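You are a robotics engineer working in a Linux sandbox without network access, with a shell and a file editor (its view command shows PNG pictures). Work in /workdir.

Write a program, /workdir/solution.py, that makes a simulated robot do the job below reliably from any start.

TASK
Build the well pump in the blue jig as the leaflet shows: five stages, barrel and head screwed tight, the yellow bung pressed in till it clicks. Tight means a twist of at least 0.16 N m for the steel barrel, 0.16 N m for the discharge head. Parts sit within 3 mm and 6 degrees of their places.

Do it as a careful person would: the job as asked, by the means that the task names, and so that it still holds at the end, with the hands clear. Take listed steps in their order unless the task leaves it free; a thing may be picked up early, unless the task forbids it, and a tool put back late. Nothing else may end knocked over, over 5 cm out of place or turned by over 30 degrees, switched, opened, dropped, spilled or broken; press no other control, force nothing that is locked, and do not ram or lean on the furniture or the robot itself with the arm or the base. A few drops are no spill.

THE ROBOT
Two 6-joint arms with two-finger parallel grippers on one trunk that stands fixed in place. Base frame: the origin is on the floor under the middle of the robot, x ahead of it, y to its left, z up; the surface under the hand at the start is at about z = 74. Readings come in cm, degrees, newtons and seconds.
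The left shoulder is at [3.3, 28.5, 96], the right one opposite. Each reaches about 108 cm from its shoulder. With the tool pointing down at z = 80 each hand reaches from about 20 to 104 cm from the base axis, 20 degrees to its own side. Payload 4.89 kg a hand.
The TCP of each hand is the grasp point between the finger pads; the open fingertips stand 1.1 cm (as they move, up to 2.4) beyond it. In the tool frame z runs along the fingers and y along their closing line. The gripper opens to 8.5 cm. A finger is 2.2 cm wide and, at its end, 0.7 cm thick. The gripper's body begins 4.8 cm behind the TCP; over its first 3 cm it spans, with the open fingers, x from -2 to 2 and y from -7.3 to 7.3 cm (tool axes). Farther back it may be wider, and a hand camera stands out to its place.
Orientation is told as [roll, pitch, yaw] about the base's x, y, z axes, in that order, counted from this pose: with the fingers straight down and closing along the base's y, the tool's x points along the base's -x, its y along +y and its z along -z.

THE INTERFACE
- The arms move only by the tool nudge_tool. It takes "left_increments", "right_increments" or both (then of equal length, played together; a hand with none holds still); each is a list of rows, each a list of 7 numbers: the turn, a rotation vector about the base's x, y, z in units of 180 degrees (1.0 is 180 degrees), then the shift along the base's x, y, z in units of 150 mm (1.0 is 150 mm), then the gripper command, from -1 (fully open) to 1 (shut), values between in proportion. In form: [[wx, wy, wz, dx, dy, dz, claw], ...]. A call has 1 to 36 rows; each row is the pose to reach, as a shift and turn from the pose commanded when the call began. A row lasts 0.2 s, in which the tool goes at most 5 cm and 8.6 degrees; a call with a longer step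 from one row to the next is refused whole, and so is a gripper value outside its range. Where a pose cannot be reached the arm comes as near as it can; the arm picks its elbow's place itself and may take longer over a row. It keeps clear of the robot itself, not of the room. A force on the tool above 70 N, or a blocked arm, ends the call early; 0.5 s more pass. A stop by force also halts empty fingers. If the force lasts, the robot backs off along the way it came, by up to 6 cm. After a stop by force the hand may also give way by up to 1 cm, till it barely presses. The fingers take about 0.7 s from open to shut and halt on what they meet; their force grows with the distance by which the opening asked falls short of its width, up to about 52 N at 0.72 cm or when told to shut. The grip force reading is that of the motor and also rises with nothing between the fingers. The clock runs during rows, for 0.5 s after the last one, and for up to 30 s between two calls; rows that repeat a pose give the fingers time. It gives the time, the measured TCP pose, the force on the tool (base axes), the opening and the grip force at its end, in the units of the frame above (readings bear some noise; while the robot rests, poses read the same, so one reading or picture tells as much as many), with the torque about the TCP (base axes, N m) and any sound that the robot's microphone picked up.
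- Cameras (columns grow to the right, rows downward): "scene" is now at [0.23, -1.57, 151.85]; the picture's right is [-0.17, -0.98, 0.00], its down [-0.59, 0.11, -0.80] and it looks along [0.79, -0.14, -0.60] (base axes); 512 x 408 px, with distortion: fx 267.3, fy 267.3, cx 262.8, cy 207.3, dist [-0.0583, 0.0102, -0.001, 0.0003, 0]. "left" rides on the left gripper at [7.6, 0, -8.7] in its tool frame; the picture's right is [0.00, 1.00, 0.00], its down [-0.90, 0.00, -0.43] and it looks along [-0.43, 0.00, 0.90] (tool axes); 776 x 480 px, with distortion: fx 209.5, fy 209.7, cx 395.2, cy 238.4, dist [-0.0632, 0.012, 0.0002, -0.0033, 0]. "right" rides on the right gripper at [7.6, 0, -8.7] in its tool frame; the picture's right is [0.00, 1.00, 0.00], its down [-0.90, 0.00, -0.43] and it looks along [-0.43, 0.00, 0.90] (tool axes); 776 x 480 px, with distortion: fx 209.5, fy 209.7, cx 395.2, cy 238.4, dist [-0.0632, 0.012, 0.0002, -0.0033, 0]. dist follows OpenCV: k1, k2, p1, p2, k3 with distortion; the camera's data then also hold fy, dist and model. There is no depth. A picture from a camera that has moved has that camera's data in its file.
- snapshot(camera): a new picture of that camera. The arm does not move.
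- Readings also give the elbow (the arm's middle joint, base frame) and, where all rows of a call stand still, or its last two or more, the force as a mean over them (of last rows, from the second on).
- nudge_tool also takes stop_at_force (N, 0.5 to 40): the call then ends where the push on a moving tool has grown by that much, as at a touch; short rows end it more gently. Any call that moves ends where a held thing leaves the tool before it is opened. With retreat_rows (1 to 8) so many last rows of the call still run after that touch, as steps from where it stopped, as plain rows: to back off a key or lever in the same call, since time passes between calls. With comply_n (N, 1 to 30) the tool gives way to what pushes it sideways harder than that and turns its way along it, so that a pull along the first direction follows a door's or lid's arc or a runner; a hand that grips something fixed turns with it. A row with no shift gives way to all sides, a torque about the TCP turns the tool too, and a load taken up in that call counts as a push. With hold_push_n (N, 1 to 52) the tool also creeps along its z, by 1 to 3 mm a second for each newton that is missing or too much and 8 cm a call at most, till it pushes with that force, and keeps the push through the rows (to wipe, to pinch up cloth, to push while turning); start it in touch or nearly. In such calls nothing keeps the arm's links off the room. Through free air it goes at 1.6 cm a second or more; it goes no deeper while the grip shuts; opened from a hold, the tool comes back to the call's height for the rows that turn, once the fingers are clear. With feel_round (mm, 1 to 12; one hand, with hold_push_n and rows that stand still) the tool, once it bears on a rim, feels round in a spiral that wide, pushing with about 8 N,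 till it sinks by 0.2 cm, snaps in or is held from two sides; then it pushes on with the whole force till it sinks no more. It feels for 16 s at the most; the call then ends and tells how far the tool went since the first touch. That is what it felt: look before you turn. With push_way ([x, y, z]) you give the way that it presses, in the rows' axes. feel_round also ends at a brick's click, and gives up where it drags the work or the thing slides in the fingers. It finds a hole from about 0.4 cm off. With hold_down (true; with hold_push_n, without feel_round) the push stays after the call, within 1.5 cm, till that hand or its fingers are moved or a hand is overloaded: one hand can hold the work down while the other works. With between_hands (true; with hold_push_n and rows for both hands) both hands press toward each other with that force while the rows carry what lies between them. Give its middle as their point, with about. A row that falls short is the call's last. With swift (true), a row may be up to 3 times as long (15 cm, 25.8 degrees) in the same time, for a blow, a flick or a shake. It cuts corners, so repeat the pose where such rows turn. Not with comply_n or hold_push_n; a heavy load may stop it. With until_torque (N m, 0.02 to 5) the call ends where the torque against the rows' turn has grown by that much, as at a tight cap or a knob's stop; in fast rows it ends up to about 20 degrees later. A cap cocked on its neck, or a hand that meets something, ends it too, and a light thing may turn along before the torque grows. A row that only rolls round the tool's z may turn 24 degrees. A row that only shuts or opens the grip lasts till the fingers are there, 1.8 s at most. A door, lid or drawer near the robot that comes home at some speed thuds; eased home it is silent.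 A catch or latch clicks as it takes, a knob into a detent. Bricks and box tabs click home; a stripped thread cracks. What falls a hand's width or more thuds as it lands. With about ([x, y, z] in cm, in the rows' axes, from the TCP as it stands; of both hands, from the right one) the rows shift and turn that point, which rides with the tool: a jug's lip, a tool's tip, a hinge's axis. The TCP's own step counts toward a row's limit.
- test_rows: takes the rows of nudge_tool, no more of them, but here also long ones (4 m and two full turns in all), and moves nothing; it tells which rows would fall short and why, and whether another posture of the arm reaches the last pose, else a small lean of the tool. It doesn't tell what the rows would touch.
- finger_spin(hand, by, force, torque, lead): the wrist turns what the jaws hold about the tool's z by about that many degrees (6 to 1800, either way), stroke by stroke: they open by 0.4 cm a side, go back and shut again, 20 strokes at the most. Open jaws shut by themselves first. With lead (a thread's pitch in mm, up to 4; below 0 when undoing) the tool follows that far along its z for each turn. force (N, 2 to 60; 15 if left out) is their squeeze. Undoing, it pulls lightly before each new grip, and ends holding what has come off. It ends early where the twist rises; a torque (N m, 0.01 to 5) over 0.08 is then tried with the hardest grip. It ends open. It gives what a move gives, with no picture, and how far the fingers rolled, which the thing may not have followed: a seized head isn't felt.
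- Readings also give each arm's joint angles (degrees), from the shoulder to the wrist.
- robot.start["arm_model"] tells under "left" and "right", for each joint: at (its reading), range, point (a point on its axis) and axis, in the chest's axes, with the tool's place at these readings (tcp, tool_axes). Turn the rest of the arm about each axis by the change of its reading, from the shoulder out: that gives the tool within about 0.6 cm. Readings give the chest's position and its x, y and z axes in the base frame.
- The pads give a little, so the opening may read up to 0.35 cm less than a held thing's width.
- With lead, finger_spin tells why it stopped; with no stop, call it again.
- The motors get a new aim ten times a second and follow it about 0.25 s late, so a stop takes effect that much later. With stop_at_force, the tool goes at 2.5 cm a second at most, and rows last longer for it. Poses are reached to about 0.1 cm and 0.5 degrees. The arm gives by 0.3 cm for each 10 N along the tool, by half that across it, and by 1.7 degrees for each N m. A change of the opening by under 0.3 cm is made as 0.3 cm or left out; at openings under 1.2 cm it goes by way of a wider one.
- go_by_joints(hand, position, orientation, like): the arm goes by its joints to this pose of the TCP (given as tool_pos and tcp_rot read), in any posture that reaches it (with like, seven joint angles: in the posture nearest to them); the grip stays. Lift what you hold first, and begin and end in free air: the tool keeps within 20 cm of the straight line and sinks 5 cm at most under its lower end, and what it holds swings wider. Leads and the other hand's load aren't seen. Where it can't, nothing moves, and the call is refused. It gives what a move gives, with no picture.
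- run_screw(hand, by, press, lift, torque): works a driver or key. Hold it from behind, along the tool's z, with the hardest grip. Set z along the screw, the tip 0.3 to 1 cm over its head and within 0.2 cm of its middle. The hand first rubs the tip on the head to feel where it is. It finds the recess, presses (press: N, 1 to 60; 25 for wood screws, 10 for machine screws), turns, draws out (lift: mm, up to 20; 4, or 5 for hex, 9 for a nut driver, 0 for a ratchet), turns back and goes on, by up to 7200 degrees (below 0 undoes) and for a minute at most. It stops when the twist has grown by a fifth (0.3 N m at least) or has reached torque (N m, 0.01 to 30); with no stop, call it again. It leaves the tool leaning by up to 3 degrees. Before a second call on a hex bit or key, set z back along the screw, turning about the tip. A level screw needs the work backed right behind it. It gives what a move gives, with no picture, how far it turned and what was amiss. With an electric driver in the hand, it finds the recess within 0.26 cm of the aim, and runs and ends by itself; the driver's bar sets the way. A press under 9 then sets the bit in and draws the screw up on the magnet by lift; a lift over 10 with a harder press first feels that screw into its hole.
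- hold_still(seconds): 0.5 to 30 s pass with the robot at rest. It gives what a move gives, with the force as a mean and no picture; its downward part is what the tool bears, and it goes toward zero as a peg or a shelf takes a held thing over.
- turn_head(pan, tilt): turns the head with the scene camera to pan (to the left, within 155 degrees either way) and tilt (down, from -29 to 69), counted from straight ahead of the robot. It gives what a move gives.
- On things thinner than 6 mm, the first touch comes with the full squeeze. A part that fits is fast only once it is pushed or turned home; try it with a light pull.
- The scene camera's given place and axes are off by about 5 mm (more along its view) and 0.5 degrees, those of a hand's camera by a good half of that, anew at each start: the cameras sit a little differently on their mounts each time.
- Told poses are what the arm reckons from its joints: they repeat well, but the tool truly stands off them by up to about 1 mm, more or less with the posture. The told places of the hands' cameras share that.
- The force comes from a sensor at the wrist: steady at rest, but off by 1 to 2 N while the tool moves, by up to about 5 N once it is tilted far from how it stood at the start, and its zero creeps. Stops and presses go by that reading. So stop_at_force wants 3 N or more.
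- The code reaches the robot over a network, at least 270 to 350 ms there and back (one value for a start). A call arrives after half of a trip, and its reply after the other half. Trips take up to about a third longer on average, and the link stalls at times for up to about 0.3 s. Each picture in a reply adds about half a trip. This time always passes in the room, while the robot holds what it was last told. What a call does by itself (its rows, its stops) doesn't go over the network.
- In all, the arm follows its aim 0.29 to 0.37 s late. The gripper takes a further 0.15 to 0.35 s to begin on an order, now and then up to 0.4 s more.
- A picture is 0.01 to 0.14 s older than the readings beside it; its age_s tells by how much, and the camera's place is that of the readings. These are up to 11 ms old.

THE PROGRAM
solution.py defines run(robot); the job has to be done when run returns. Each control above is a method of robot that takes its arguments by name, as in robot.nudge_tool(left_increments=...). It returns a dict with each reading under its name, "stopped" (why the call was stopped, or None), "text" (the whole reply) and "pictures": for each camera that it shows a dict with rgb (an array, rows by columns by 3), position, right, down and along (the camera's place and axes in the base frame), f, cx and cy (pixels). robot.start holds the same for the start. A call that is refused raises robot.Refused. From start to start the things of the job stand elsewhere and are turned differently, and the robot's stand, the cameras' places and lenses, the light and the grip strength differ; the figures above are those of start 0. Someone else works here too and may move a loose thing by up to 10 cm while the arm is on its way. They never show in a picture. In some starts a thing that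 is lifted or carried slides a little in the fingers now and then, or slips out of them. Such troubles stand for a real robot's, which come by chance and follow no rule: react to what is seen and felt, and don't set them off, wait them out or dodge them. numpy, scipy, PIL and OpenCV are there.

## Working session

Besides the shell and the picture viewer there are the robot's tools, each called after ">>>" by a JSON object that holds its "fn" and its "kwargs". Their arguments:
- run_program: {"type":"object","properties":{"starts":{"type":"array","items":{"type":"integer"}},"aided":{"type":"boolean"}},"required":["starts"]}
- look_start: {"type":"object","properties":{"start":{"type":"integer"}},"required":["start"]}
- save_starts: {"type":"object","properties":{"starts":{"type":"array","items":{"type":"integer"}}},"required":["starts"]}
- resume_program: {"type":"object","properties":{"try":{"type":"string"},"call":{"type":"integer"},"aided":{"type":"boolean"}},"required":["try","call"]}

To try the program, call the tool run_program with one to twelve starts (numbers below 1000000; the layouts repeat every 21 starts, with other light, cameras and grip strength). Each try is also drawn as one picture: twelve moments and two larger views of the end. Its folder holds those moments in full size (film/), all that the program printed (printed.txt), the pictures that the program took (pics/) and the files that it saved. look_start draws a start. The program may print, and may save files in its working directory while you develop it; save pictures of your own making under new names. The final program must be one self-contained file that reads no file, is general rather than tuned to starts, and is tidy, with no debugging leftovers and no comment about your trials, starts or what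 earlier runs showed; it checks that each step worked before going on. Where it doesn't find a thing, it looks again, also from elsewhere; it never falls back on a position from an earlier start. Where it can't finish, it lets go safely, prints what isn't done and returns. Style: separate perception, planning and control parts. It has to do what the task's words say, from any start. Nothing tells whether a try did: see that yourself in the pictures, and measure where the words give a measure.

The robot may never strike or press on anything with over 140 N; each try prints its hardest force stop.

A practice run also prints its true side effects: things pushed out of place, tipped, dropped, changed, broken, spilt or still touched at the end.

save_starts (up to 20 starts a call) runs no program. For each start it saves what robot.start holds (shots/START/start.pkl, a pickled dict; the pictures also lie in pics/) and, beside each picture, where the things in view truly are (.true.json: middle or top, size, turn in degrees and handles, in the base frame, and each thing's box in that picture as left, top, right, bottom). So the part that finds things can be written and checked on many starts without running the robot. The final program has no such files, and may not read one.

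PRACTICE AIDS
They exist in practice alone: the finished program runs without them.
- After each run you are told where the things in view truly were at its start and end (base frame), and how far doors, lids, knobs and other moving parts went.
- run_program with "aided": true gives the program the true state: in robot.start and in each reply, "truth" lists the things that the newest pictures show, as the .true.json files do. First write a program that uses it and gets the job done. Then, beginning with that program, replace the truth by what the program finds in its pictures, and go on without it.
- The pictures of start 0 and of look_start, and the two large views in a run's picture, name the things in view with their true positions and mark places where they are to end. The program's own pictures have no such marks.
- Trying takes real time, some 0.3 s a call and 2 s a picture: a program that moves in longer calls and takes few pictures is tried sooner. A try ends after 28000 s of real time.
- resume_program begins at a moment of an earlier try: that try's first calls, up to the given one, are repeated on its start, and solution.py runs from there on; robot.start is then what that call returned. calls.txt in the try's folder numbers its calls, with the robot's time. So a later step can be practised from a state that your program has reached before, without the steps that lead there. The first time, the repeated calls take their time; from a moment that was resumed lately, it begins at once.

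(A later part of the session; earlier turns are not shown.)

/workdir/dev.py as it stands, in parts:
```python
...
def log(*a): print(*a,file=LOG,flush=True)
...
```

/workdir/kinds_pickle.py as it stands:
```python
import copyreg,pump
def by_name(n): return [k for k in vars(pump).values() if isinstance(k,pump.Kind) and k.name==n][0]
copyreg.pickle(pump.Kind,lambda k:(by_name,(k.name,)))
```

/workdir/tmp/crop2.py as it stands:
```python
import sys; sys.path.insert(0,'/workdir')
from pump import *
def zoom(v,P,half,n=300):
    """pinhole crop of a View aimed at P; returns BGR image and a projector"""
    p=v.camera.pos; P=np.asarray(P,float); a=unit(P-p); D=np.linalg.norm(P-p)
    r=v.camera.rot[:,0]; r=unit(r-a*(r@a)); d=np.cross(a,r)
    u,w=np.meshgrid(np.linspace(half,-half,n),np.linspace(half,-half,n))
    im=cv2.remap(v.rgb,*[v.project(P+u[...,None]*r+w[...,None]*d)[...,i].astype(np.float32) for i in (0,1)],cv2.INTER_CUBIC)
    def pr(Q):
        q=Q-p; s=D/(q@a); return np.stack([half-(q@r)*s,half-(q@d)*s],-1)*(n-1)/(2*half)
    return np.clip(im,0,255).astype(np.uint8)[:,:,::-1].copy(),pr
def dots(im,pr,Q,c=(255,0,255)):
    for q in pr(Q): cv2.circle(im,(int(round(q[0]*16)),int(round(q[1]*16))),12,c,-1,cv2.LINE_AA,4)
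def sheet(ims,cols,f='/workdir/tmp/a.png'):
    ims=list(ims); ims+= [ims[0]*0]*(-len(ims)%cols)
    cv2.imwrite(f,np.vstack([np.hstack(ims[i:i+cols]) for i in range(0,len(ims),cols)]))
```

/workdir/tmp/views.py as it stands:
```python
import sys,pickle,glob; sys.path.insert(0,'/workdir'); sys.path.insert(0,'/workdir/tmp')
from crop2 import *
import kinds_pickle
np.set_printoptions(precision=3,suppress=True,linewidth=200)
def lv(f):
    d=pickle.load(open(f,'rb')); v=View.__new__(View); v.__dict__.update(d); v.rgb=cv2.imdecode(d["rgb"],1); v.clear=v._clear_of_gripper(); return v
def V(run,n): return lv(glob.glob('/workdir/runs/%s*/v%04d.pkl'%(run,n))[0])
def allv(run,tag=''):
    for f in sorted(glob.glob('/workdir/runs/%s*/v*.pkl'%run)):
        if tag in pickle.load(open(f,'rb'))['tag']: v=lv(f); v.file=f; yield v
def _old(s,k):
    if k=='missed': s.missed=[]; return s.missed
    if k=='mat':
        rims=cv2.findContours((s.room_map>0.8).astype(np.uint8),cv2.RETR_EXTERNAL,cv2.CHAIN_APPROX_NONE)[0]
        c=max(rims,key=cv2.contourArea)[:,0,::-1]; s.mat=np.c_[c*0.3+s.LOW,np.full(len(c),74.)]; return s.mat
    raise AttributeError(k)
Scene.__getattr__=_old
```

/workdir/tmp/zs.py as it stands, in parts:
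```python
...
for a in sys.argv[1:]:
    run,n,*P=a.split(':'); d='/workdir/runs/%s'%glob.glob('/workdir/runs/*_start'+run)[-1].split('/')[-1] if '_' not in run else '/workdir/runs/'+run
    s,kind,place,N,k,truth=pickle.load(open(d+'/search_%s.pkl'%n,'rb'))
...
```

```bash
cd /workdir; f(){ awk -v a=$2 -v b=$3 '{n=($1=="#")?$2:$1} n+0>=a&&n+0<=b||(!(n+0)&&on){print} {if(n+0)on=(n+0>=a&&n+0<=b)}' runs/023_start$1/log.txt | grep -v "^STATE" | cut -c1-${4:-190}; }; f 106 596 660; echo; f 107 717 775; echo; f 112 905 976; echo; f 114 395 445
```

```text
596 LOOK r trace2/trace/locate/look_from F [-0.4  0.9 -2.2] T [ 0.02 -0.23 -0.11] gap 7.03
SEARCH 596 diffuser r9 0s [('diffuser', [82.3, -4.5, 75.0], 0, -51, 0.68, 'S')] gone [] [([82.3, -4.5, 75.0], -46.0, 0, 74.0)]
TRACE 10 596 True
597 t1059 r travel/go/follow2 n4 tcp [ 74.9  -11.21  89.97] az 43 off [-0.05  0.   -0.03] F [-0.8  0.8 -2. ] T [ 0.02 -0.28 -0.14] gap 7.03 0.0 
598 t1062 r travel/go/follow2 n9 tcp [ 83.43 -42.83  89.96] az 41 off [-0.03 -0.07 -0.04] F [-1.2  1.  -1.7] T [-0.02 -0.28 -0.15] gap 7.03 0.0 
599 t1064 r travel/go/follow2 n2 tcp [ 83.42 -42.78  84.86] az 41 off [-0.04 -0.02 -0.09] F [-1.2  1.  -1.6] T [-0.03 -0.3  -0.15] gap 7.03 0.0 
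601 LOOK r fetch/take/inspect/sight F [-1.   1.2 -1.6] T [-0.06 -0.27 -0.15] gap 7.03
602 t1067 r travel/go/follow2 n2 tcp [ 85.27 -41.17  79.19] az 41 off [0.02 0.04 0.01] F [-0.6  1.  -2.1] T [ 0.   -0.24 -0.1 ] gap 7.03 0.3 
604 LOOK r fetch/take/grip/sight F [-0.6  0.8 -2.2] T [ 0.03 -0.25 -0.09] gap 7.03
605 t1070 r grip/move/follow2 n1 tcp [ 85.27 -41.17  79.2 ] az 41 off [-0.01  0.04  0.02] F [-0.7  0.6 -2.2] T [ 0.05 -0.25 -0.08] gap 7.03 0.1 
606 t1073 r fetch/take/grip/feel n7 tcp [ 85.3  -41.18  76.47] az 41 off [0.02 0.03 0.04] F [-1.1  1.2 -2. ] T [-0.04 -0.31 -0.14] gap 7.03 0.1 
607 t1075 r take/grip/shut/set_gap n1 tcp [ 85.28 -41.22  76.46] az 41 off [-0.   -0.01  0.03] F [-1.2  0.8 -1.9] T [ 0.01 -0.3  -0.13] gap 5.47 49.3 
609 t1078 r grip/move/follow2 n4 part [ 85.74 -40.8   76.43] az 41 off [ 0.    0.   -0.07] F [-1.5  1.  -2. ] T [-0.01 -0.34 -0.17] gap 5.47 49.3 
611 LOOK r fetch/take/grip/check_hold F [-1.4  1.1 -1.9] T [-0.03 -0.32 -0.18] gap 5.47
612 t1087 r travel/go/follow2 n24 part [82.62 -4.44 79.2 ] az 70 off [-0.08 -0.   -0.  ] F [-1.3  2.3 -1.6] T [-0.15 -0.25 -0.19] gap 5.47 49.0 
613 t1088 r travel/go/follow2 n1 part [82.71 -4.45 80.56] az 70 off [ 0.01 -0.01  0.02] F [-1.9  2.2 -1.8] T [-0.14 -0.31 -0.25] gap 5.47 48.9 
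614 t1090 r travel/go/follow2 n3 part [82.61 -4.44 91.2 ] az 71 off [-0.08 -0.   -0.  ] F [-1.9  2.5 -1.9] T [-0.15 -0.34 -0.27] gap 5.47 48.7 
616 LOOK r do/fit/line_up/check_hold F [-1.9  2.3 -2. ] T [-0.13 -0.34 -0.26] gap 5.47
617 t1093 r line_up/move/follow2 n3 part [84.36  0.07 91.21] az 70 off [0.06 0.05 0.01] F [-1.5  2.5 -2. ] T [-0.14 -0.29 -0.22] gap 5.47 48.8 
619 LOOK r do/fit/line_up/check_hold F [-1.4  2.5 -2.1] T [-0.14 -0.28 -0.2 ] gap 5.47
620 t1098 r line_up/move/follow2 n6 part [86.25  5.05 90.64] az 71 off [ 0.01 -0.   -0.06] F [-1.7  2.  -2.1] T [-0.09 -0.28 -0.2 ] gap 5.47 49.1 
622 LOOK r do/fit/line_up/check_hold F [-1.7  1.8 -1.9] T [-0.09 -0.3  -0.21] gap 5.47
623 t1103 r fit/low2/lower/feel n14 part [86.25  5.05 89.03] az 71 off [0.01 0.02 0.03] F [-1.5  2.8 -2. ] T [-0.18 -0.27 -0.19] gap 5.47 49.2 
624 t1106 r fit/low2/lower/feel n10 part [86.28  5.06 86.18] az 71 off [0.04 0.03 0.  ] F [-1.8  2.5 -1.8] T [-0.15 -0.31 -0.22] gap 5.47 48.7 
625 t1110 r fit/low2/lower/feel n14 part [86.25  5.08 85.11] az 71 off [0.01 0.05 0.51] F [-1.9  2.3 -0.1] T [-0.16 -0.32 -0.21] gap 5.47 49.0 STOP row 14 
626 t1112 r low2/lower/push/feel n10 part [86.25  5.07 85.09] az 71 off [-0.01 -0.02  1.07] F [-1.9  2.  -0.5] T [-0.18 -0.33 -0.22] gap 5.47 48.5 STOP row 9 (
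LEFT 10 -0.01
627 t1114 r rel2/release/let_go/set_gap n1 tcp [86.    4.49 87.54] az 71 off [ 0.    0.   -0.01] F [-1.6  2.7 -1.6] T [-0.2  -0.29 -0.2 ] gap 7.08 0.0 
628 t1116 r release/move/follow2 n3 tcp [86.01  4.47 90.12] az 71 off [ 0.01 -0.02 -0.08] F [-2.   2.3 -2. ] T [-0.1  -0.32 -0.26] gap 7.08 0.1 
630 LOOK r do2/do/rel2/release F [-1.8  2.6 -1.9] T [-0.14 -0.3  -0.24] gap 7.08
631 t1120 r release/move/follow2 n6 tcp [83.37 -3.11 90.2 ] az 71 off [ 0.   -0.04  0.08] F [-1.9  2.6 -1.6] T [-0.17 -0.29 -0.23] gap 7.08 0.2 
633 LOOK r do2/do/rel2/release F [-1.4  2.8 -1.6] T [-0.2  -0.23 -0.2 ] gap 7.08
RESULT 10 diffuser right part [86.25  5.07 85.09] True [([86.2, 5.0, 86.1], -24.0, 0, 85.1)]
DONE 10 real 123 s
634 t1127 r park/go/follow2 n19 tcp [ 54.97 -48.    98.03] az 50 off [-0.03  0.    0.03] F [-1.2  1.6 -2.7] T [-0.02 -0.31 -0.18] gap 7.08 0.1 
635 t1130 l travel/go/follow2 n12 tcp [93.38 50.44 84.52] az -52 off [-0.04 -0.08 -0.08] F [ 0.2 -0.1 -2.2] T [-0.15 -0.11 -0.01] gap 5.96 0.0 
637 LOOK l fetch/take/inspect/sight F [-0.2  0.2 -1.6] T [-0.12 -0.12  0.01] gap 5.96
638 t1134 l travel/go/follow2 n4 tcp [94.81 48.38 83.06] az -28 off [ 0.06 -0.02  0.06] F [ 0.8  1.7 -1.4] T [-0.27 -0.01 -0.16] gap 5.96 0.1 
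639 t1136 l travel/go/follow2 n2 tcp [94.8  48.42 79.05] az -28 off [0.05 0.02 0.07] F [ 1.1  0.6 -0.7] T [-0.11  0.06 -0.09] gap 5.96 0.0 
641 LOOK l fetch/take/grip/sight F [ 1.   0.9 -1.2] T [-0.15  0.   -0.11] gap 5.96
642 t1139 l grip/move/follow2 n1 tcp [94.82 48.42 78.95] az -28 off [ 0.08  0.02 -0.03] F [ 1.2  0.8 -0.4] T [-0.11  0.1  -0.1 ] gap 5.96 0.2 
643 t1141 l fetch/take/grip/feel n7 tcp [94.8  48.4  76.48] az -28 off [ 0.06  0.   -0.02] F [ 0.8  0.6 -0.9] T [-0.1   0.   -0.07] gap 5.96 0.1 
644 t1144 l take/grip/shut/set_gap n1 tcp [94.8  48.4  76.48] az -28 off [ 0.06  0.   -0.02] F [ 1.2  0.2 -0.9] T [-0.05  0.05 -0.06] gap 4.39 49.3 
646 t1147 l grip/move/follow2 n4 part [95.21 48.15 76.47] az -28 off [-0.01  0.01 -0.03] F [ 0.6  0.7 -1.7] T [-0.15 -0.05 -0.09] gap 4.39 48.6 
648 LOOK l fetch/take/grip/check_hold F [ 0.6  0.7 -1.8] T [-0.15 -0.05 -0.1 ] gap 4.39
649 t1154 l travel/go/follow2 n21 part [81.47 13.93 78.23] az -64 off [-0.07  0.02  0.03] F [ 1.5  0.2 -1.5] T [-0.12  0.11 -0.11] gap 4.39 49.0 
650 t1156 l travel/go/follow2 n4 part [81.48 13.93 91.23] az -64 off [-0.06  0.02  0.03] F [ 1.6 -0.8 -1.6] T [-0.03  0.12 -0.1 ] gap 4.24 43.0 
652 LOOK l do/fit/line_up/check_hold F [ 1.3 -1.1 -1.6] T [ 0.03  0.08 -0.07] gap 4.24
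653 t1160 l line_up/move/follow2 n4 part [84.62  7.86 91.27] az -50 off [ 0.1  -0.08  0.07] F [ 1.  -0.2 -1.7] T [-0.07  0.02 -0.06] gap 4.24 43.5 
655 LOOK l do/fit/line_up/check_hold F [ 0.8 -0.2 -1.7] T [-0.08  0.   -0.04] gap 4.24
656 t1163 l line_up/move/follow2 n4 part [86.21  5.01 90.67] az -51 off [ 0.02  0.01 -0.03] F [ 0.4 -0.2 -2. ] T [-0.12 -0.06 -0.02] gap 4.24 43.4 
658 LOOK l do/fit/line_up/check_hold F [ 0.5 -0.2 -1.9] T [-0.12 -0.04 -0.03] gap 4.24
659 t1168 l fit/low2/lower/feel n14 part [86.24  5.01 89.94] az -51 off [0.07 0.   0.94] F [ 0.9  0.  -0.3] T [-0.08  0.01 -0.06] gap 4.24 43.2 STOP row 10 
660 t1173 l low2/lower/push/feel n19 part [86.23  4.99 87.02] az -51 off [0.02 0.01 2.52] F [ 0.5 -0.1  1.9] T [-0.23 -0.06 -0.08] gap 4.24 43.6 STOP row 19 
LEFT 11 0.02

717 LOOK l trace2/trace/locate/look_from F [-0.8  0.7  1. ] T [ 0.02 -0.02 -0.09] gap 3.0
SEARCH 717 bronze bush r9 0s [('bronze bush', [84.7, 11.4, 74.7], 0, 88, 0.52, 'S')] gone [] [([84.8, 11.4, 74.7], 85.0, 180, 74.0)]
TRACE 13 717 True
718 t1248 l travel/go/follow2 n4 tcp [83.21 14.03 84.39] az -61 off [-0.07 -0.04 -0.01] F [-0.9  0.6  1.1] T [ 0.07 -0.04 -0.02] gap 3.0 0.0 
720 LOOK l fetch/take/inspect/sight F [-0.8  0.5  0.7] T [ 0.05 -0.04 -0.03] gap 3.0
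721 t1252 l travel/go/follow2 n2 tcp [84.44 12.07 78.99] az -62 off [ 0.11 -0.08  0.01] F [-1.2  0.6  0.6] T [ 0.02 -0.1   0.02] gap 3.0 0.0 
723 LOOK l fetch/take/grip/sight F [-1.2  0.8  0.9] T [ 0.04 -0.09  0.01] gap 3.0
724 t1257 l travel/go/follow2 n4 tcp [97.   16.11 84.35] az -35 off [-0.04  0.08 -0.05] F [-1.3  0.6  0.6] T [ 0.   -0.1  -0.05] gap 3.0 0.0 
726 LOOK l bring_out/take/inspect/sight F [-1.2  0.4  0.6] T [ 0.04 -0.09 -0.06] gap 3.0
727 t1264 l travel/go/follow2 n20 tcp [72.02 44.01 97.2 ] az -34 off [0.02 0.01 0.  ] F [-0.2  0.   0.2] T [ 0.03 -0.02 -0.01] gap 8.52 0.2 
729 LOOK l fetch/bring_out/take/search_bench F [-0.2  0.2  0.3] T [ 0.   -0.01 -0.03] gap 8.52
730 t1268 l travel/go/follow2 n8 tcp [72.   15.88 97.27] az 135 off [ 0.   -0.12  0.07] F [-0.6 -0.4  0.9] T [ 0.07 -0.03 -0.03] gap 8.52 0.1 
732 LOOK l fetch/bring_out/take/search_bench F [-0.4 -0.3  0.9] T [ 0.06 -0.03 -0.03] gap 8.52
733 t1272 l travel/go/follow2 n4 tcp [83.95 16.06 97.21] az -0 off [-0.05  0.06  0.01] F [-1.3  0.   0.4] T [ 0.01 -0.15 -0.05] gap 8.52 0.2 
735 LOOK l fetch/bring_out/take/search_bench F [-0.9  0.1  0.1] T [-0.01 -0.11 -0.05] gap 8.52
736 t1277 l travel/go/follow2 n8 tcp [86.02 43.84 97.19] az -0 off [ 0.02 -0.16 -0.01] F [-1.1  0.1  0.7] T [ 0.02 -0.11 -0.04] gap 8.52 0.2 
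738 LOOK l fetch/bring_out/take/search_bench F [-0.9 -0.2  0.9] T [ 0.05 -0.06 -0.04] gap 8.52
739 t1283 l travel/go/follow2 n11 tcp [78.04 44.14 99.  ] az -101 off [0.04 0.14 0.  ] F [-0.6  0.4  0.6] T [ 0.01 -0.06  0.  ] gap 8.52 0.0 
741 LOOK l fetch/bring_out/take/search_bench F [-0.9  0.6  0.3] T [-0.02 -0.12  0.01] gap 8.52
742 t1288 l travel/go/follow2 n12 tcp [93.93 45.9  97.16] az -20 off [-0.07 -0.1  -0.04] F [-1.2 -0.3  1.2] T [ 0.06 -0.03 -0.03] gap 8.52 0.1 
744 LOOK l fetch/bring_out/take/search_bench F [-1.   0.3  0.9] T [ 0.01 -0.04 -0.09] gap 8.52
745 t1294 l travel/go/follow2 n9 tcp [92.96 14.08 97.26] az -35 off [-0.04  0.08  0.06] F [-0.6  0.8  1.5] T [ 0.02  0.04 -0.11] gap 8.52 0.1 
747 LOOK l fetch/bring_out/take/search_bench F [-0.7  0.6  1.7] T [ 0.06  0.05 -0.1 ] gap 8.52
748 t1301 l park/go/follow2 n17 tcp [55.   47.9  98.01] az -50 off [ 0.   -0.1   0.01] F [0.  0.3 1.3] T [ 0.11  0.07 -0.08] gap 8.52 0.0 
749 t1305 r travel/go/follow2 n17 tcp [ 71.97 -44.05  97.16] az -116 off [-0.03 -0.05 -0.04] F [-0.1  0.8  0.2] T [-0.12 -0.03  0.  ] gap 8.48 0.0 
751 LOOK r fetch/bring_out/take/search_bench F [-0.1  0.1 -0.1] T [-0.02 -0.02  0.  ] gap 8.48
752 t1310 r travel/go/follow2 n8 tcp [ 71.97 -15.91  97.19] az -90 off [-0.03  0.09 -0.01] F [-0.3  0.3 -0.1] T [-0.01 -0.06 -0.03] gap 8.48 0.2 
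754 LOOK r fetch/bring_out/take/search_bench F [ 0.  -0.1  0.1] T [ 0.04 -0.01 -0.01] gap 8.48
755 t1314 r travel/go/follow2 n4 tcp [ 84.   -15.95  97.24] az -0 off [0.   0.05 0.04] F [-0.8  0.4 -0.1] T [-0.08 -0.12 -0.01] gap 8.48 0.1 
757 LOOK r fetch/bring_out/take/search_bench F [-1.1  0.6 -0.3] T [-0.11 -0.17 -0.02] gap 8.48
758 t1318 r travel/go/follow2 n8 tcp [ 86.07 -44.09  97.15] az 1 off [ 0.07 -0.09 -0.05] F [-1.   0.4 -0.5] T [-0.08 -0.13  0.  ] gap 8.48 0.0 
760 LOOK r fetch/bring_out/take/search_bench F [-0.7  0.5 -0.1] T [-0.09 -0.08 -0.01] gap 8.48
761 t1323 r travel/go/follow2 n11 tcp [ 78.02 -43.96  99.07] az 99 off [0.02 0.04 0.07] F [ 0.2  0.6 -0.5] T [-0.03  0.02  0.  ] gap 8.48 0.0 
763 LOOK r fetch/bring_out/take/search_bench F [ 0.5  0.7 -0.6] T [-0.04  0.06  0.02] gap 8.48
764 t1328 r travel/go/follow2 n12 tcp [ 93.92 -45.96  97.15] az 21 off [-0.08  0.04 -0.05] F [-0.7  0.3 -0.1] T [-0.05 -0.09  0.01] gap 8.48 0.0 
766 LOOK r fetch/bring_out/take/search_bench F [-0.4  0.3 -0.2] T [-0.05 -0.08  0.01] gap 8.48
767 t1333 r travel/go/follow2 n9 tcp [ 93.03 -14.03  97.18] az 34 off [ 0.03 -0.03 -0.02] F [ 0.1 -0.3 -0.4] T [ 0.06 -0.04  0.06] gap 8.48 0.1 
769 LOOK r fetch/bring_out/take/search_bench F [ 0.1 -0.1 -0.4] T [ 0.03 -0.01  0.06] gap 8.48
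770 t1342 r park/go/follow2 n17 tcp [ 54.98 -48.01  98.  ] az 50 off [-0.02 -0.01  0.  ] F [ 0.5 -0.1 -0.6] T [0.06 0.02 0.09] gap 8.48 0.1 
771 t1346 l travel/go/follow2 n16 tcp [83.29 13.96 84.41] az -61 off [ 0.02 -0.13  0.01] F [-0.5  1.4  1.3] T [-0.01  0.02 -0.07] gap 2.96 0.1 
773 LOOK l bring_out/take/inspect/sight F [-0.8  1.2  1.2] T [ 0.01 -0.02 -0.05] gap 2.96
774 t1351 l travel/go/follow2 n2 tcp [84.33 12.1  78.98] az -61 off [-0.02 -0.02 -0.  ] F [-0.5  0.5  0.7] T [ 0.05 -0.01 -0.03] gap 2.96 0.0 

906 LOOK r fetch/take/inspect/sight F [-0.5  0.6 -1.2] T [ 0.03 -0.11 -0.06] gap 8.53
907 t1596 r travel/go/follow2 n1 tcp [ 93.38 -32.67  89.35] az 46 off [-0.09  0.02  0.05] F [-0.8  0.9 -2.1] T [ 0.08 -0.21 -0.12] gap 8.53 0.1 
909 LOOK r fetch/take/grip/sight F [-0.4  0.8 -2.1] T [ 0.07 -0.17 -0.11] gap 8.53
910 t1600 r grip/move/follow2 n1 tcp [ 93.51 -32.71  89.29] az 46 off [ 0.07 -0.01 -0.01] F [-0.7  1.  -1.9] T [ 0.03 -0.2  -0.13] gap 8.53 0.1 
911 t1603 r fetch/take/grip/feel n12 tcp [ 93.5  -32.7   84.83] az 46 off [0.06 0.   0.03] F [-0.6  1.2 -1.5] T [ 0.   -0.16 -0.14] gap 8.53 0.0 
912 t1605 r take/grip/shut/set_gap n1 tcp [ 93.49 -32.7   84.85] az 46 off [0.05 0.   0.05] F [-0.7  1.4 -1.5] T [-0.02 -0.16 -0.12] gap 6.05 48.2 
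914 t1608 r grip/move/follow2 n4 part [ 94.11 -31.97  76.45] az 46 off [ 0.03  0.03 -0.05] F [ 0.   1.3 -4.7] T [ 0.01 -0.14 -0.12] gap 6.05 48.4 
916 LOOK r fetch/take/grip/check_hold F [-0.2  1.1 -4.7] T [ 0.03 -0.16 -0.11] gap 6.05
917 t1614 r travel/go/follow2 n15 part [82.24 -9.2  77.93] az 68 off [ 0.01 -0.01  0.02] F [-1.3 -0.2 -3.8] T [ 0.15 -0.18 -0.12] gap 6.05 47.7 
918 t1616 r travel/go/follow2 n3 part [82.23 -9.18 84.16] az 68 off [0.   0.03 0.  ] F [-1.2 -0.1 -4.1] T [ 0.17 -0.17 -0.1 ] gap 6.05 48.0 
919 t1618 r travel/go/follow2 n3 part [82.19 -9.23 92.85] az 68 off [-0.04  0.04 -0.05] F [-1.2  0.1 -4.4] T [ 0.16 -0.19 -0.14] gap 6.05 47.9 
921 LOOK r do/fit/line_up/check_hold F [-1.4  0.3 -4.2] T [ 0.12 -0.19 -0.15] gap 6.05
922 t1621 r line_up/move/follow2 n3 part [83.71 -5.53 92.87] az 68 off [-0.02  0.08 -0.03] F [-1.4 -0.6 -4. ] T [ 0.2  -0.19 -0.11] gap 6.05 48.4 
924 LOOK r do/fit/line_up/check_hold F [-1.2 -0.3 -4. ] T [ 0.16 -0.17 -0.11] gap 6.05
925 t1625 r find_guide/move/follow2 n2 part [82.64 -8.37 94.9 ] az 68 off [ 0.04 -0.05  0.  ] F [-1.2  0.3 -4.2] T [ 0.12 -0.17 -0.15] gap 6.05 48.2 
927 LOOK r fit/line_up/find_guide/check_hold F [-1.4  0.5 -3.8] T [ 0.09 -0.18 -0.16] gap 6.05
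928 t1630 r line_up/move/follow2 n10 part [86.18  0.17 92.36] az 68 off [ 0.02 -0.   -0.04] F [-1.4  0.  -3.5] T [ 0.11 -0.17 -0.14] gap 6.05 48.0 
930 LOOK r do/fit/line_up/check_hold F [-1.1 -0.1 -3.7] T [ 0.12 -0.15 -0.11] gap 6.05
931 t1635 r fit/low2/lower/feel n15 part [86.18  0.09 90.7 ] az 68 off [ 0.02 -0.04 -0.  ] F [-1.3  0.1 -3.7] T [ 0.08 -0.16 -0.12] gap 6.05 48.3 
932 t1643 r fit/low2/lower/feel n35 part [86.05  0.02 80.28] az 68 off [-0.    0.05  0.03] F [-1.   0.1 -3.4] T [ 0.08 -0.14 -0.09] gap 6.05 48.2 
933 t1647 r fit/low2/lower/feel n14 part [86.02  0.01 78.65] az 68 off [-0.    0.06  0.03] F [-1.4  0.1 -3.6] T [ 0.09 -0.17 -0.13] gap 6.05 48.7 
934 t1649 r low2/lower/push/feel n8 part [86.03 -0.03 78.57] az 67 off [-0.02  0.03  0.9 ] F [-1.4  0.5 -0.8] T [ 0.09 -0.27 -0.12] gap 6.05 48.3 STOP row 7 (
LEFT 17 -0.58
935 t1651 r withdraw/move/follow2 n4 part [86.04 -0.01 79.16] az 68 off [ 0.04  0.01 -0.01] F [-1.4  0.  -4.2] T [ 0.14 -0.19 -0.14] gap 6.05 48.4 
937 t1662 r do/fit/withdraw/feel n46 part [86.02 -0.04 92.86] az 68 off [ 0.01 -0.01 -0.05] F [-1.2  0.  -4.6] T [ 0.17 -0.19 -0.14] gap 6.05 48.6 
938 t1670 r travel/go/follow2 n26 part [77.35 12.5  79.89] az 64 off [ 0.03 -0.02 -0.11] F [-1.4  0.1 -4.3] T [ 0.07 -0.16 -0.15] gap 6.05 48.5 
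939 t1671 r put_down/move/follow2 n1 part [77.26 12.51 78.16] az 64 off [-0.06 -0.01 -0.04] F [-1.2 -0.2 -3.9] T [ 0.08 -0.13 -0.14] gap 6.05 48.1 
940 t1674 r fetch/put2/put_down/feel n19 part [77.35 12.47 76.95] az 64 off [ 0.02 -0.06  1.45] F [-0.9  0.9 -1.7] T [ 0.41 -0.3  -0.16] gap 6.05 48.4 STOP row 12 
941 t1676 r put2/put_down/let_go/set_gap n1 tcp [77.94 13.68 77.91] az 64 off [-0.01  0.01  0.01] F [-1.1  0.1 -1.7] T [ 0.16 -0.18 -0.13] gap 8.53 0.0 
942 t1678 r put_down/move/follow2 n7 tcp [75.98  9.65 81.94] az 64 off [-0.   -0.    0.04] F [-1.1  0.  -2.1] T [ 0.23 -0.19 -0.14] gap 8.53 0.0 
PUT steel barrel lean 138 [(array([80.02, 17.95, 77.  ]), 90)]
943 t1682 r park/go/follow2 n7 tcp [ 75.95   9.66 100.07] az 64 off [-0.03  0.01  0.07] F [-1.3 -0.1 -2.1] T [ 0.21 -0.22 -0.16] gap 8.53 0.1 
944 t1688 r park/go/follow2 n25 tcp [ 54.94 -47.92  99.99] az 50 off [-0.06  0.08 -0.01] F [-0.1  0.6 -2. ] T [ 0.08 -0.11 -0.05] gap 8.53 0.1 
945 t1690 r park/go/follow2 n1 tcp [ 54.97 -47.92  98.03] az 50 off [-0.03  0.08  0.03] F [-0.5  0.8 -1.3] T [ 0.01 -0.12 -0.09] gap 8.53 0.0 
946 t1694 l travel/go/follow2 n13 tcp [80.46 21.03 89.06] az -98 off [ 0.03  0.11 -0.03] F [-1.6 -2.1  0.1] T [ 0.22 -0.14  0.09] gap 8.53 0.1 
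948 LOOK l bring_out/take/inspect/sight F [-1.6 -2.1  0. ] T [ 0.22 -0.14  0.09] gap 8.53
949 t1700 l travel/go/follow2 n1 tcp [80.49 20.95 90.05] az -98 off [ 0.03 -0.09  0.05] F [-1.6 -2.  -0.3] T [ 0.18 -0.13  0.08] gap 8.53 0.0 
950 t1706 l travel/go/follow2 n26 tcp [81.09 17.86 90.04] az -121 off [ 0.01 -0.14  0.04] F [-1.3 -1.4 -0.5] T [ 0.12 -0.09  0.01] gap 8.53 0.0 
951 t1707 l travel/go/follow2 n3 tcp [81.06 17.82 83.26] az -121 off [-0.02 -0.18  0.02] F [-1.1 -1.8 -0.1] T [ 0.2  -0.08  0.01] gap 8.53 0.1 
953 LOOK l bring_out/take/grip/sight F [-1.2 -1.8 -0.2] T [ 0.18 -0.1   0.01] gap 8.53
954 t1713 l travel/go/follow2 n3 tcp [81.08 17.85 90.03] az -121 off [0.02 0.03 0.03] F [-1.3 -1.9 -1.2] T [ 0.13 -0.08  0.  ] gap 8.53 0.2 
955 t1719 l travel/go/follow2 n26 tcp [80.48 20.96 90.03] az -98 off [ 0.06 -0.01  0.03] F [-1.8 -2.2  0. ] T [ 0.25 -0.19  0.12] gap 8.53 0.0 
956 t1720 l travel/go/follow2 n1 tcp [80.4  20.96 89.11] az -98 off [-0.02 -0.01  0.02] F [-1.8 -2.1  0.3] T [ 0.24 -0.17  0.13] gap 8.53 0.1 
958 LOOK l bring_out/take/inspect/sight F [-1.8 -2.3  0.3] T [ 0.27 -0.18  0.13] gap 8.53
959 t1725 l travel/go/follow2 n1 tcp [80.39 20.97 89.91] az -98 off [-0.01  0.01 -0.09] F [-2.1 -2.2  0.2] T [ 0.25 -0.22  0.14] gap 8.53 0.0 
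960 t1731 l travel/go/follow2 n26 tcp [81.12 18.02 90.  ] az -120 off [0.06 0.   0.  ] F [-1.6 -1.4 -0.7] T [ 0.11 -0.16  0.07] gap 8.53 0.1 
961 t1733 l travel/go/follow2 n3 tcp [81.12 18.04 83.17] az -120 off [ 0.06  0.02 -0.06] F [-1.5 -1.5  0. ] T [ 0.17 -0.15  0.03] gap 8.53 0.1 
963 LOOK l bring_out/take/grip/sight F [-1.6 -1.4  0. ] T [ 0.14 -0.15  0.04] gap 8.53
964 t1738 l travel/go/follow2 n1 tcp [81.13 18.03 85.95] az -120 off [ 0.01 -0.01 -0.05] F [-1.  -1.3 -0.6] T [ 0.1  -0.08  0.02] gap 8.53 0.0 
965 t1744 l travel/go/follow2 n26 tcp [80.37 21.03 89.09] az -98 off [-0.04  0.04  0.  ] F [-1.5 -2.6  0. ] T [ 0.27 -0.14  0.09] gap 8.53 0.0 
967 LOOK l bring_out/take/inspect/sight F [-1.8 -2.7  0.1] T [ 0.28 -0.17  0.11] gap 8.53
968 t1750 l travel/go/follow2 n1 tcp [81.37 20.25 89.09] az -98 off [ 0.01 -0.01  0.  ] F [-2.4 -2.2  0. ] T [ 0.23 -0.21  0.15] gap 8.53 0.2 
970 LOOK l bring_out/take/inspect/sight F [-2.6 -2.4  0.2] T [ 0.27 -0.25  0.16] gap 8.53
971 t1755 l travel/go/follow2 n1 tcp [81.27 20.33 89.06] az -98 off [ 0.08 -0.01 -0.03] F [-2.2 -2.7  0.3] T [ 0.32 -0.21  0.14] gap 8.53 0.0 
973 LOOK l bring_out/take/inspect/sight F [-2.2 -2.7  0.7] T [ 0.35 -0.22  0.13] gap 8.53
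974 t1760 l travel/go/follow2 n1 tcp [81.09 20.42 89.12] az -99 off [-0.08  0.04  0.03] F [-2.1 -2.6  0.3] T [ 0.29 -0.21  0.12] gap 8.53 0.1 
976 LOOK l bring_out/take/inspect/sight F [-2.  -2.5  0.3] T [ 0.29 -0.2   0.12] gap 8.53
Traceback (most recent call last):
  File "solution.py", line 2419, in go
    for step in STEPS[len(b.scene.pump):last]: b.do(step)
                                               ~~~~^^^^^^
  File "solution.py", line 2368, in do2
    do(s,step); log('DONE',i,'real %.0f s'%(time.time()-t))
    ~~^^^^^^^^
  File "solution.py", line 2254, in do
    arm = self.cell.fetch(step, self.key_for(step))
  File "solution.py", line 2019, in fetch
    self.bring_out(step.kind)
    ~~~~~~~~~~~~~~^^^^^^^^^^^
  File "solution.py", line 2001, in bring_out
    arm = self.take(kind, lambda hands, things: grasp_for_righting(self.kins, hands, self.scene, things))
  File "solution.py", line 1879, in take
    raise Trouble(f"the {kind.name} could not be taken up")
pump.Trouble: the steel barrel could not be taken up


395 t700 l take/grip/shut/set_gap n1 tcp [85.82  0.43 86.33] az -68 off [0.03 0.02 0.23] F [ 1.  -1.1  3.5] T [ 0.01  0.24 -0.06] gap 1.12 62.7 
396 t702 l fetch/take/grip/set_gap n1 tcp [85.81  0.43 86.33] az -68 off [0.02 0.02 0.23] F [ 1.3 -0.9 -1. ] T [ 0.04  0.19 -0.07] gap 5.92 0.1 
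397 t704 l grip/move/follow2 n4 tcp [85.78  0.41 93.63] az -68 off [-0.01 -0.    0.05] F [ 0.7 -1.1 -1.1] T [0.05 0.09 0.  ] gap 5.92 0.1 
398 t710 l park/go/follow2 n20 tcp [55.02 48.06 97.99] az -50 off [ 0.02  0.06 -0.01] F [ 1.2 -0.8 -0.9] T [ 0.05  0.17 -0.02] gap 5.92 0.1 
399 t711 r travel/go/follow2 n1 tcp [ 54.99 -47.96 100.02] az 50 off [-0.01  0.04  0.02] F [ 0.8 -1.4 -0.1] T [0.19 0.12 0.09] gap 5.88 0.0 
401 t722 r travel/go/follow2 n42 tcp [ 85.47  -0.12 100.  ] az 4 off [0.02 0.01 0.  ] F [0.  0.  0.8] T [-0.02  0.13 -0.01] gap 5.88 0.1 
402 t723 r travel/go/follow2 n3 tcp [85.44 -0.12 93.59] az 4 off [-0.01  0.01  0.01] F [ 0.1 -0.8  0.3] T [0.12 0.06 0.09] gap 5.88 0.0 
404 LOOK r fetch/take/grip/sight F [-0.1 -0.4  0.3] T [0.07 0.04 0.04] gap 5.88
405 t726 r grip/move/follow2 n1 tcp [85.44 -0.12 93.56] az 4 off [-0.01  0.01 -0.02] F [-0.2 -0.6  0.4] T [0.1  0.04 0.06] gap 5.88 0.0 
406 t731 r fetch/take/grip/feel n19 tcp [85.42 -0.15 86.12] az 4 off [-0.03 -0.02  0.02] F [ 0.4 -0.4  0.2] T [0.06 0.1  0.06] gap 5.88 0.1 
407 t733 r take/grip/shut/set_gap n1 tcp [85.4  -0.16 86.25] az 4 off [-0.05 -0.03  0.15] F [ 0.1 -0.1  3.3] T [0.06 0.11 0.07] gap 1.0 63.0 
408 t735 r fetch/take/grip/set_gap n1 tcp [85.46 -0.18 86.15] az 4 off [ 0.01 -0.05  0.05] F [ 0.  -0.6  0. ] T [0.08 0.04 0.09] gap 5.88 0.1 
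409 t736 r grip/move/follow2 n4 tcp [85.46 -0.2  93.55] az 4 off [ 0.01 -0.07 -0.03] F [-0.1  0.  -0.4] T [0.02 0.   0.  ] gap 5.88 0.0 
410 t739 r travel/go/follow2 n3 tcp [ 85.46  -0.16 100.01] az 4 off [ 0.01 -0.03  0.01] F [-0.5 -0.3  0.1] T [0.05 0.   0.05] gap 5.88 0.0 
412 t750 r travel/go/follow2 n41 tcp [ 85.59  -0.51 100.04] az 44 off [-0.01 -0.04  0.04] F [ 0.2 -1.5 -0.4] T [0.2  0.04 0.07] gap 5.88 0.1 
413 t751 r travel/go/follow2 n3 tcp [85.57 -0.51 93.6 ] az 44 off [-0.03 -0.04  0.02] F [ 0.2 -1.6  0.2] T [0.21 0.08 0.09] gap 5.88 0.0 
415 LOOK r fetch/take/grip/sight F [ 0.1 -1.4  0. ] T [0.21 0.05 0.07] gap 5.88
416 t754 r grip/move/follow2 n1 tcp [85.66 -0.5  93.6 ] az 44 off [ 0.06 -0.03  0.02] F [ 0.4 -2.1  0.9] T [0.22 0.13 0.13] gap 5.88 0.0 
417 t759 r fetch/take/grip/feel n19 tcp [85.6  -0.46 86.13] az 44 off [-0.    0.01  0.03] F [-0.1 -1.9  0.2] T [0.23 0.04 0.11] gap 5.88 0.0 
418 t761 r take/grip/shut/set_gap n1 tcp [85.6  -0.45 86.24] az 44 off [-0.    0.02  0.14] F [ 0.  -1.7  3.4] T [0.27 0.09 0.13] gap 1.12 62.9 
419 t763 r fetch/take/grip/set_gap n1 tcp [85.63 -0.47 86.09] az 44 off [ 0.03  0.   -0.01] F [ 0.6 -1.2  0.6] T [0.12 0.14 0.12] gap 5.92 0.0 
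420 t765 r grip/move/follow2 n4 tcp [85.61 -0.48 93.55] az 44 off [ 0.01 -0.01 -0.03] F [ 0.2 -1.5 -0.7] T [0.24 0.01 0.1 ] gap 5.92 0.0 
421 t767 r park/go/follow2 n1 tcp [85.61 -0.48 94.96] az 44 off [ 0.01 -0.01 -0.04] F [ 0.3 -1.9  0.1] T [0.21 0.07 0.07] gap 5.92 0.0 
422 t772 r park/go/follow2 n20 tcp [ 54.96 -48.01  97.96] az 50 off [-0.04 -0.01 -0.04] F [-0.3 -1.6  0.7] T [0.17 0.04 0.05] gap 5.92 0.1 
423 t773 l travel/go/follow2 n1 tcp [ 55.    48.   100.01] az -50 off [0.   0.   0.01] F [ 0.6 -0.6 -1. ] T [0.   0.08 0.  ] gap 5.92 0.0 
424 t779 l travel/go/follow2 n20 tcp [ 85.58   0.4  100.02] az -44 off [-0.02  0.12  0.02] F [ 1.1 -0.7 -1.3] T [0.   0.11 0.  ] gap 5.92 0.1 
425 t782 l travel/go/follow2 n3 tcp [85.61  0.3  93.54] az -44 off [ 0.01  0.02 -0.04] F [ 0.6 -0.1 -0.3] T [-0.02  0.12 -0.03] gap 5.92 0.1 
427 LOOK l fetch/take/grip/sight F [ 0.6 -0.3 -0.5] T [-0.01  0.11 -0.01] gap 5.92
428 t785 l grip/move/follow2 n1 tcp [85.61  0.31 93.64] az -44 off [0.01 0.03 0.06] F [ 0.8 -0.3 -0.6] T [ 0.    0.11 -0.02] gap 5.92 0.0 
429 t789 l fetch/take/grip/feel n19 tcp [85.59  0.29 86.17] az -44 off [-0.01  0.01  0.07] F [ 0.9 -0.5 -0.6] T [ 0.03  0.14 -0.01] gap 5.92 0.1 
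430 t791 l take/grip/shut/set_gap n1 tcp [85.61  0.32 86.3 ] az -44 off [0.01 0.04 0.2 ] F [ 1.  -0.8  3.3] T [ 0.06  0.2  -0.01] gap 1.0 63.0 
431 t793 l fetch/take/grip/set_gap n1 tcp [85.64  0.27 86.09] az -44 off [ 0.04 -0.01 -0.01] F [ 0.9 -0.5 -0.6] T [0.   0.14 0.  ] gap 5.96 0.0 
432 t795 l grip/move/follow2 n4 tcp [85.58  0.25 93.6 ] az -44 off [-0.02 -0.03  0.02] F [ 1.  -0.5 -1.2] T [-0.01  0.11  0.  ] gap 5.96 0.1 
433 t798 l park/go/follow2 n1 tcp [85.58  0.27 94.99] az -44 off [-0.02 -0.01 -0.01] F [ 1.6 -1.  -0.9] T [ 0.06  0.2  -0.03] gap 5.96 0.1 
434 t802 l park/go/follow2 n20 tcp [54.98 48.04 98.04] az -50 off [-0.02  0.04  0.04] F [ 1.  -1.1 -0.9] T [0.09 0.12 0.01] gap 5.96 0.0 
435 t804 r travel/go/follow2 n1 tcp [ 54.98 -47.98  99.97] az 50 off [-0.02  0.02 -0.03] F [ 0.1 -1.6 -0.4] T [0.21 0.04 0.07] gap 5.92 0.1 
436 t809 r travel/go/follow2 n20 tcp [85.25 -1.01 99.98] az 108 off [-0.02  0.06 -0.02] F [-0.2 -2.3  0.5] T [ 0.24 -0.02 -0.13] gap 5.92 0.0 
437 t810 r travel/go/follow2 n3 tcp [86.14 -0.6  93.59] az 108 off [-0.02  0.02  0.01] F [ 0.4 -0.9 -0.4] T [ 0.15  0.05 -0.06] gap 5.92 0.0 
439 LOOK r fetch/take/grip/sight F [-0.3 -1.1  0. ] T [ 0.12 -0.03 -0.11] gap 5.92
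440 t813 r grip/move/follow2 n1 tcp [86.16 -0.62 93.55] az 108 off [-0.   -0.   -0.03] F [ 0.  -0.8  0.2] T [ 0.08  0.   -0.08] gap 5.92 0.1 
441 t818 r fetch/take/grip/feel n19 tcp [86.14 -0.62 86.12] az 108 off [-0.02 -0.    0.02] F [ 0.8 -1.1  0.2] T [ 0.14  0.11 -0.02] gap 5.92 0.0 
442 t820 r take/grip/shut/set_gap n1 tcp [86.18 -0.67 86.23] az 108 off [ 0.02 -0.05  0.13] F [ 0.6 -1.4  3. ] T [ 0.21  0.17 -0.02] gap 1.16 62.9 
443 t822 r fetch/take/grip/set_gap n1 tcp [86.17 -0.58 86.1 ] az 108 off [ 0.01  0.04 -0.  ] F [ 0.4 -1.8  0.2] T [ 0.22  0.07 -0.05] gap 5.92 0.0 
444 t824 r grip/move/follow2 n4 tcp [86.16 -0.56 93.58] az 108 off [-0.    0.06 -0.  ] F [ 0.7 -1.8  0. ] T [ 0.23  0.08 -0.04] gap 5.92 0.1 
Traceback (most recent call last):
  File "solution.py", line 2419, in go
    for step in STEPS[len(b.scene.pump):last]: b.do(step)
                                               ~~~~^^^^^^
  File "solution.py", line 2368, in do2
    do(s,step); log('DONE',i,'real %.0f s'%(time.time()-t))
    ~~^^^^^^^^
  File "solution.py", line 2254, in do
    arm = self.cell.fetch(step, self.key_for(step))
  File "solution.py", line 2016, in fetch
    arm = self.take(step.kind, choose)
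  File "solution.py", line 1879, in take
    raise Trouble(f"the {kind.name} could not be taken up")
pump.Trouble: the impeller could not be taken up

445 t829 r park/go/follow2 n20 tcp [ 54.99 -47.96  98.02] az 49 off [-0.01  0.04  0.02] F [ 0.2 -1.9 -0.3] T [0.29 0.05 0.11] gap 5.92 0.1 
```

```bash
cd /workdir; cat > tmp/lg.sh <<'Q'
#!/bin/bash
# lg.sh run from to [width]
awk -v a=$2 -v b=$3 '{n=($1=="#")?$2:$1} n+0>=a&&n+0<=b||(!(n+0)&&on){print} {if(n+0)on=(n+0>=a&&n+0<=b)}' /workdir/runs/*_start$1/log.txt | grep -v "^STATE\|^  File\|^    \|^Traceback" | sed -E 's/ off \[[^]]*\]//; s/ T \[[^]]*\]//; s/follow2//; s/  +/ /g' | cut -c1-${4:-140}
Q
chmod +x tmp/lg.sh; tmp/lg.sh 106 668 836 | grep -v "search_bench\|travel/go\|park/go"; cat > tmp/zv.py <<'P'
import sys; sys.path.insert(0,'/workdir/tmp')
from views import *
# zv.py start:call,call:x,y,z:half ...
ims=[]
for a in sys.argv[1:]:
    run,ns,P,h=a.split(':'); d=sorted(glob.glob('/workdir/runs/*_start'+run))[-1]
    for n in ns.split(','):
        im,_=zoom(lv(d+'/v%04d.pkl'%int(n)),np.array(eval(P),float),float(h),280); cv2.putText(im,run+':'+n,(3,15),0,0.5,(0,0,255),1); ims.append(im)
sheet(ims,6)
P
ls runs/023_start114/v03[6-9]* runs/023_start111/v0{69,70}* runs/023_start113/v0{88,89}* | sed 's/.*start//' | tr '\n' ' '; grep -A3 -B1 "^TRACE 7" runs/023_start114/log.txt | cut -c1-100
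```

```text
671 LOOK r fetch/take/inspect/sight F [-1.4 2.7 -1.7] gap 7.08
674 LOOK r fetch/take/grip/sight F [-1.8 2.7 -1.4] gap 7.08
721 LOOK r fetch/take/inspect/sight F [-1.6 3.5 -2.1] gap 7.03
724 LOOK r fetch/take/grip/sight F [-1. 3.1 -1.8] gap 7.03
727 LOOK r fetch/take/inspect/sight F [-1.3 2.6 -2.7] gap 7.03
730 LOOK r fetch/take/grip/sight F [-1.3 2.6 -1.5] gap 7.03
777 LOOK r fetch/take/inspect/sight F [-2. 2.7 -2.3] gap 7.03
780 LOOK r fetch/take/grip/sight F [-1.7 2.6 -2.2] gap 7.03
783 LOOK r fetch/take/inspect/sight F [-1.3 2.7 -2.7] gap 7.03
786 LOOK r fetch/take/grip/sight F [-1.8 2.3 -2.4] gap 7.03
833 LOOK r fetch/take/inspect/sight F [-1.6 2.4 -2.2] gap 7.03
836 LOOK r fetch/take/grip/sight F [-1.3 2. -1.9] gap 7.03
pump.Trouble: the diffuser could not be taken up

111/v0696.pkl 111/v0699.pkl 111/v0702.pkl 111/v0705.pkl 113/v0882.pkl 113/v0886.pkl 113/v0889.pkl 113/v0892.pkl 113/v0897.pkl 114/v0361.pkl 114/v0369.pkl 114/v0372.pkl 114/v0375.pkl 114/v0381.pkl 114/v0392.pkl 375 LOOK l trace2/trace/overlook/look_from F [ 1.  -0.3 -0.2] T [ 0.03  0.15 -0.1 ] gap 5.96
TRACE 7 375 True
376 t654 l park/go/follow2 n18 tcp [55.01 47.97 98.03] az -50 off [ 0.01 -0.03  0.03] F [ 0.9 -0.9 -
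377 t656 r travel/go/follow2 n1 tcp [ 55.   -47.98 100.  ] az 50 off [0.   0.02 0.  ] F [-0.6 -1.7  
378 t661 r travel/go/follow2 n20 tcp [85.82 -0.56 99.97] az 67 off [ 0.03  0.04 -0.03] F [ 0.5 -1.6 
```

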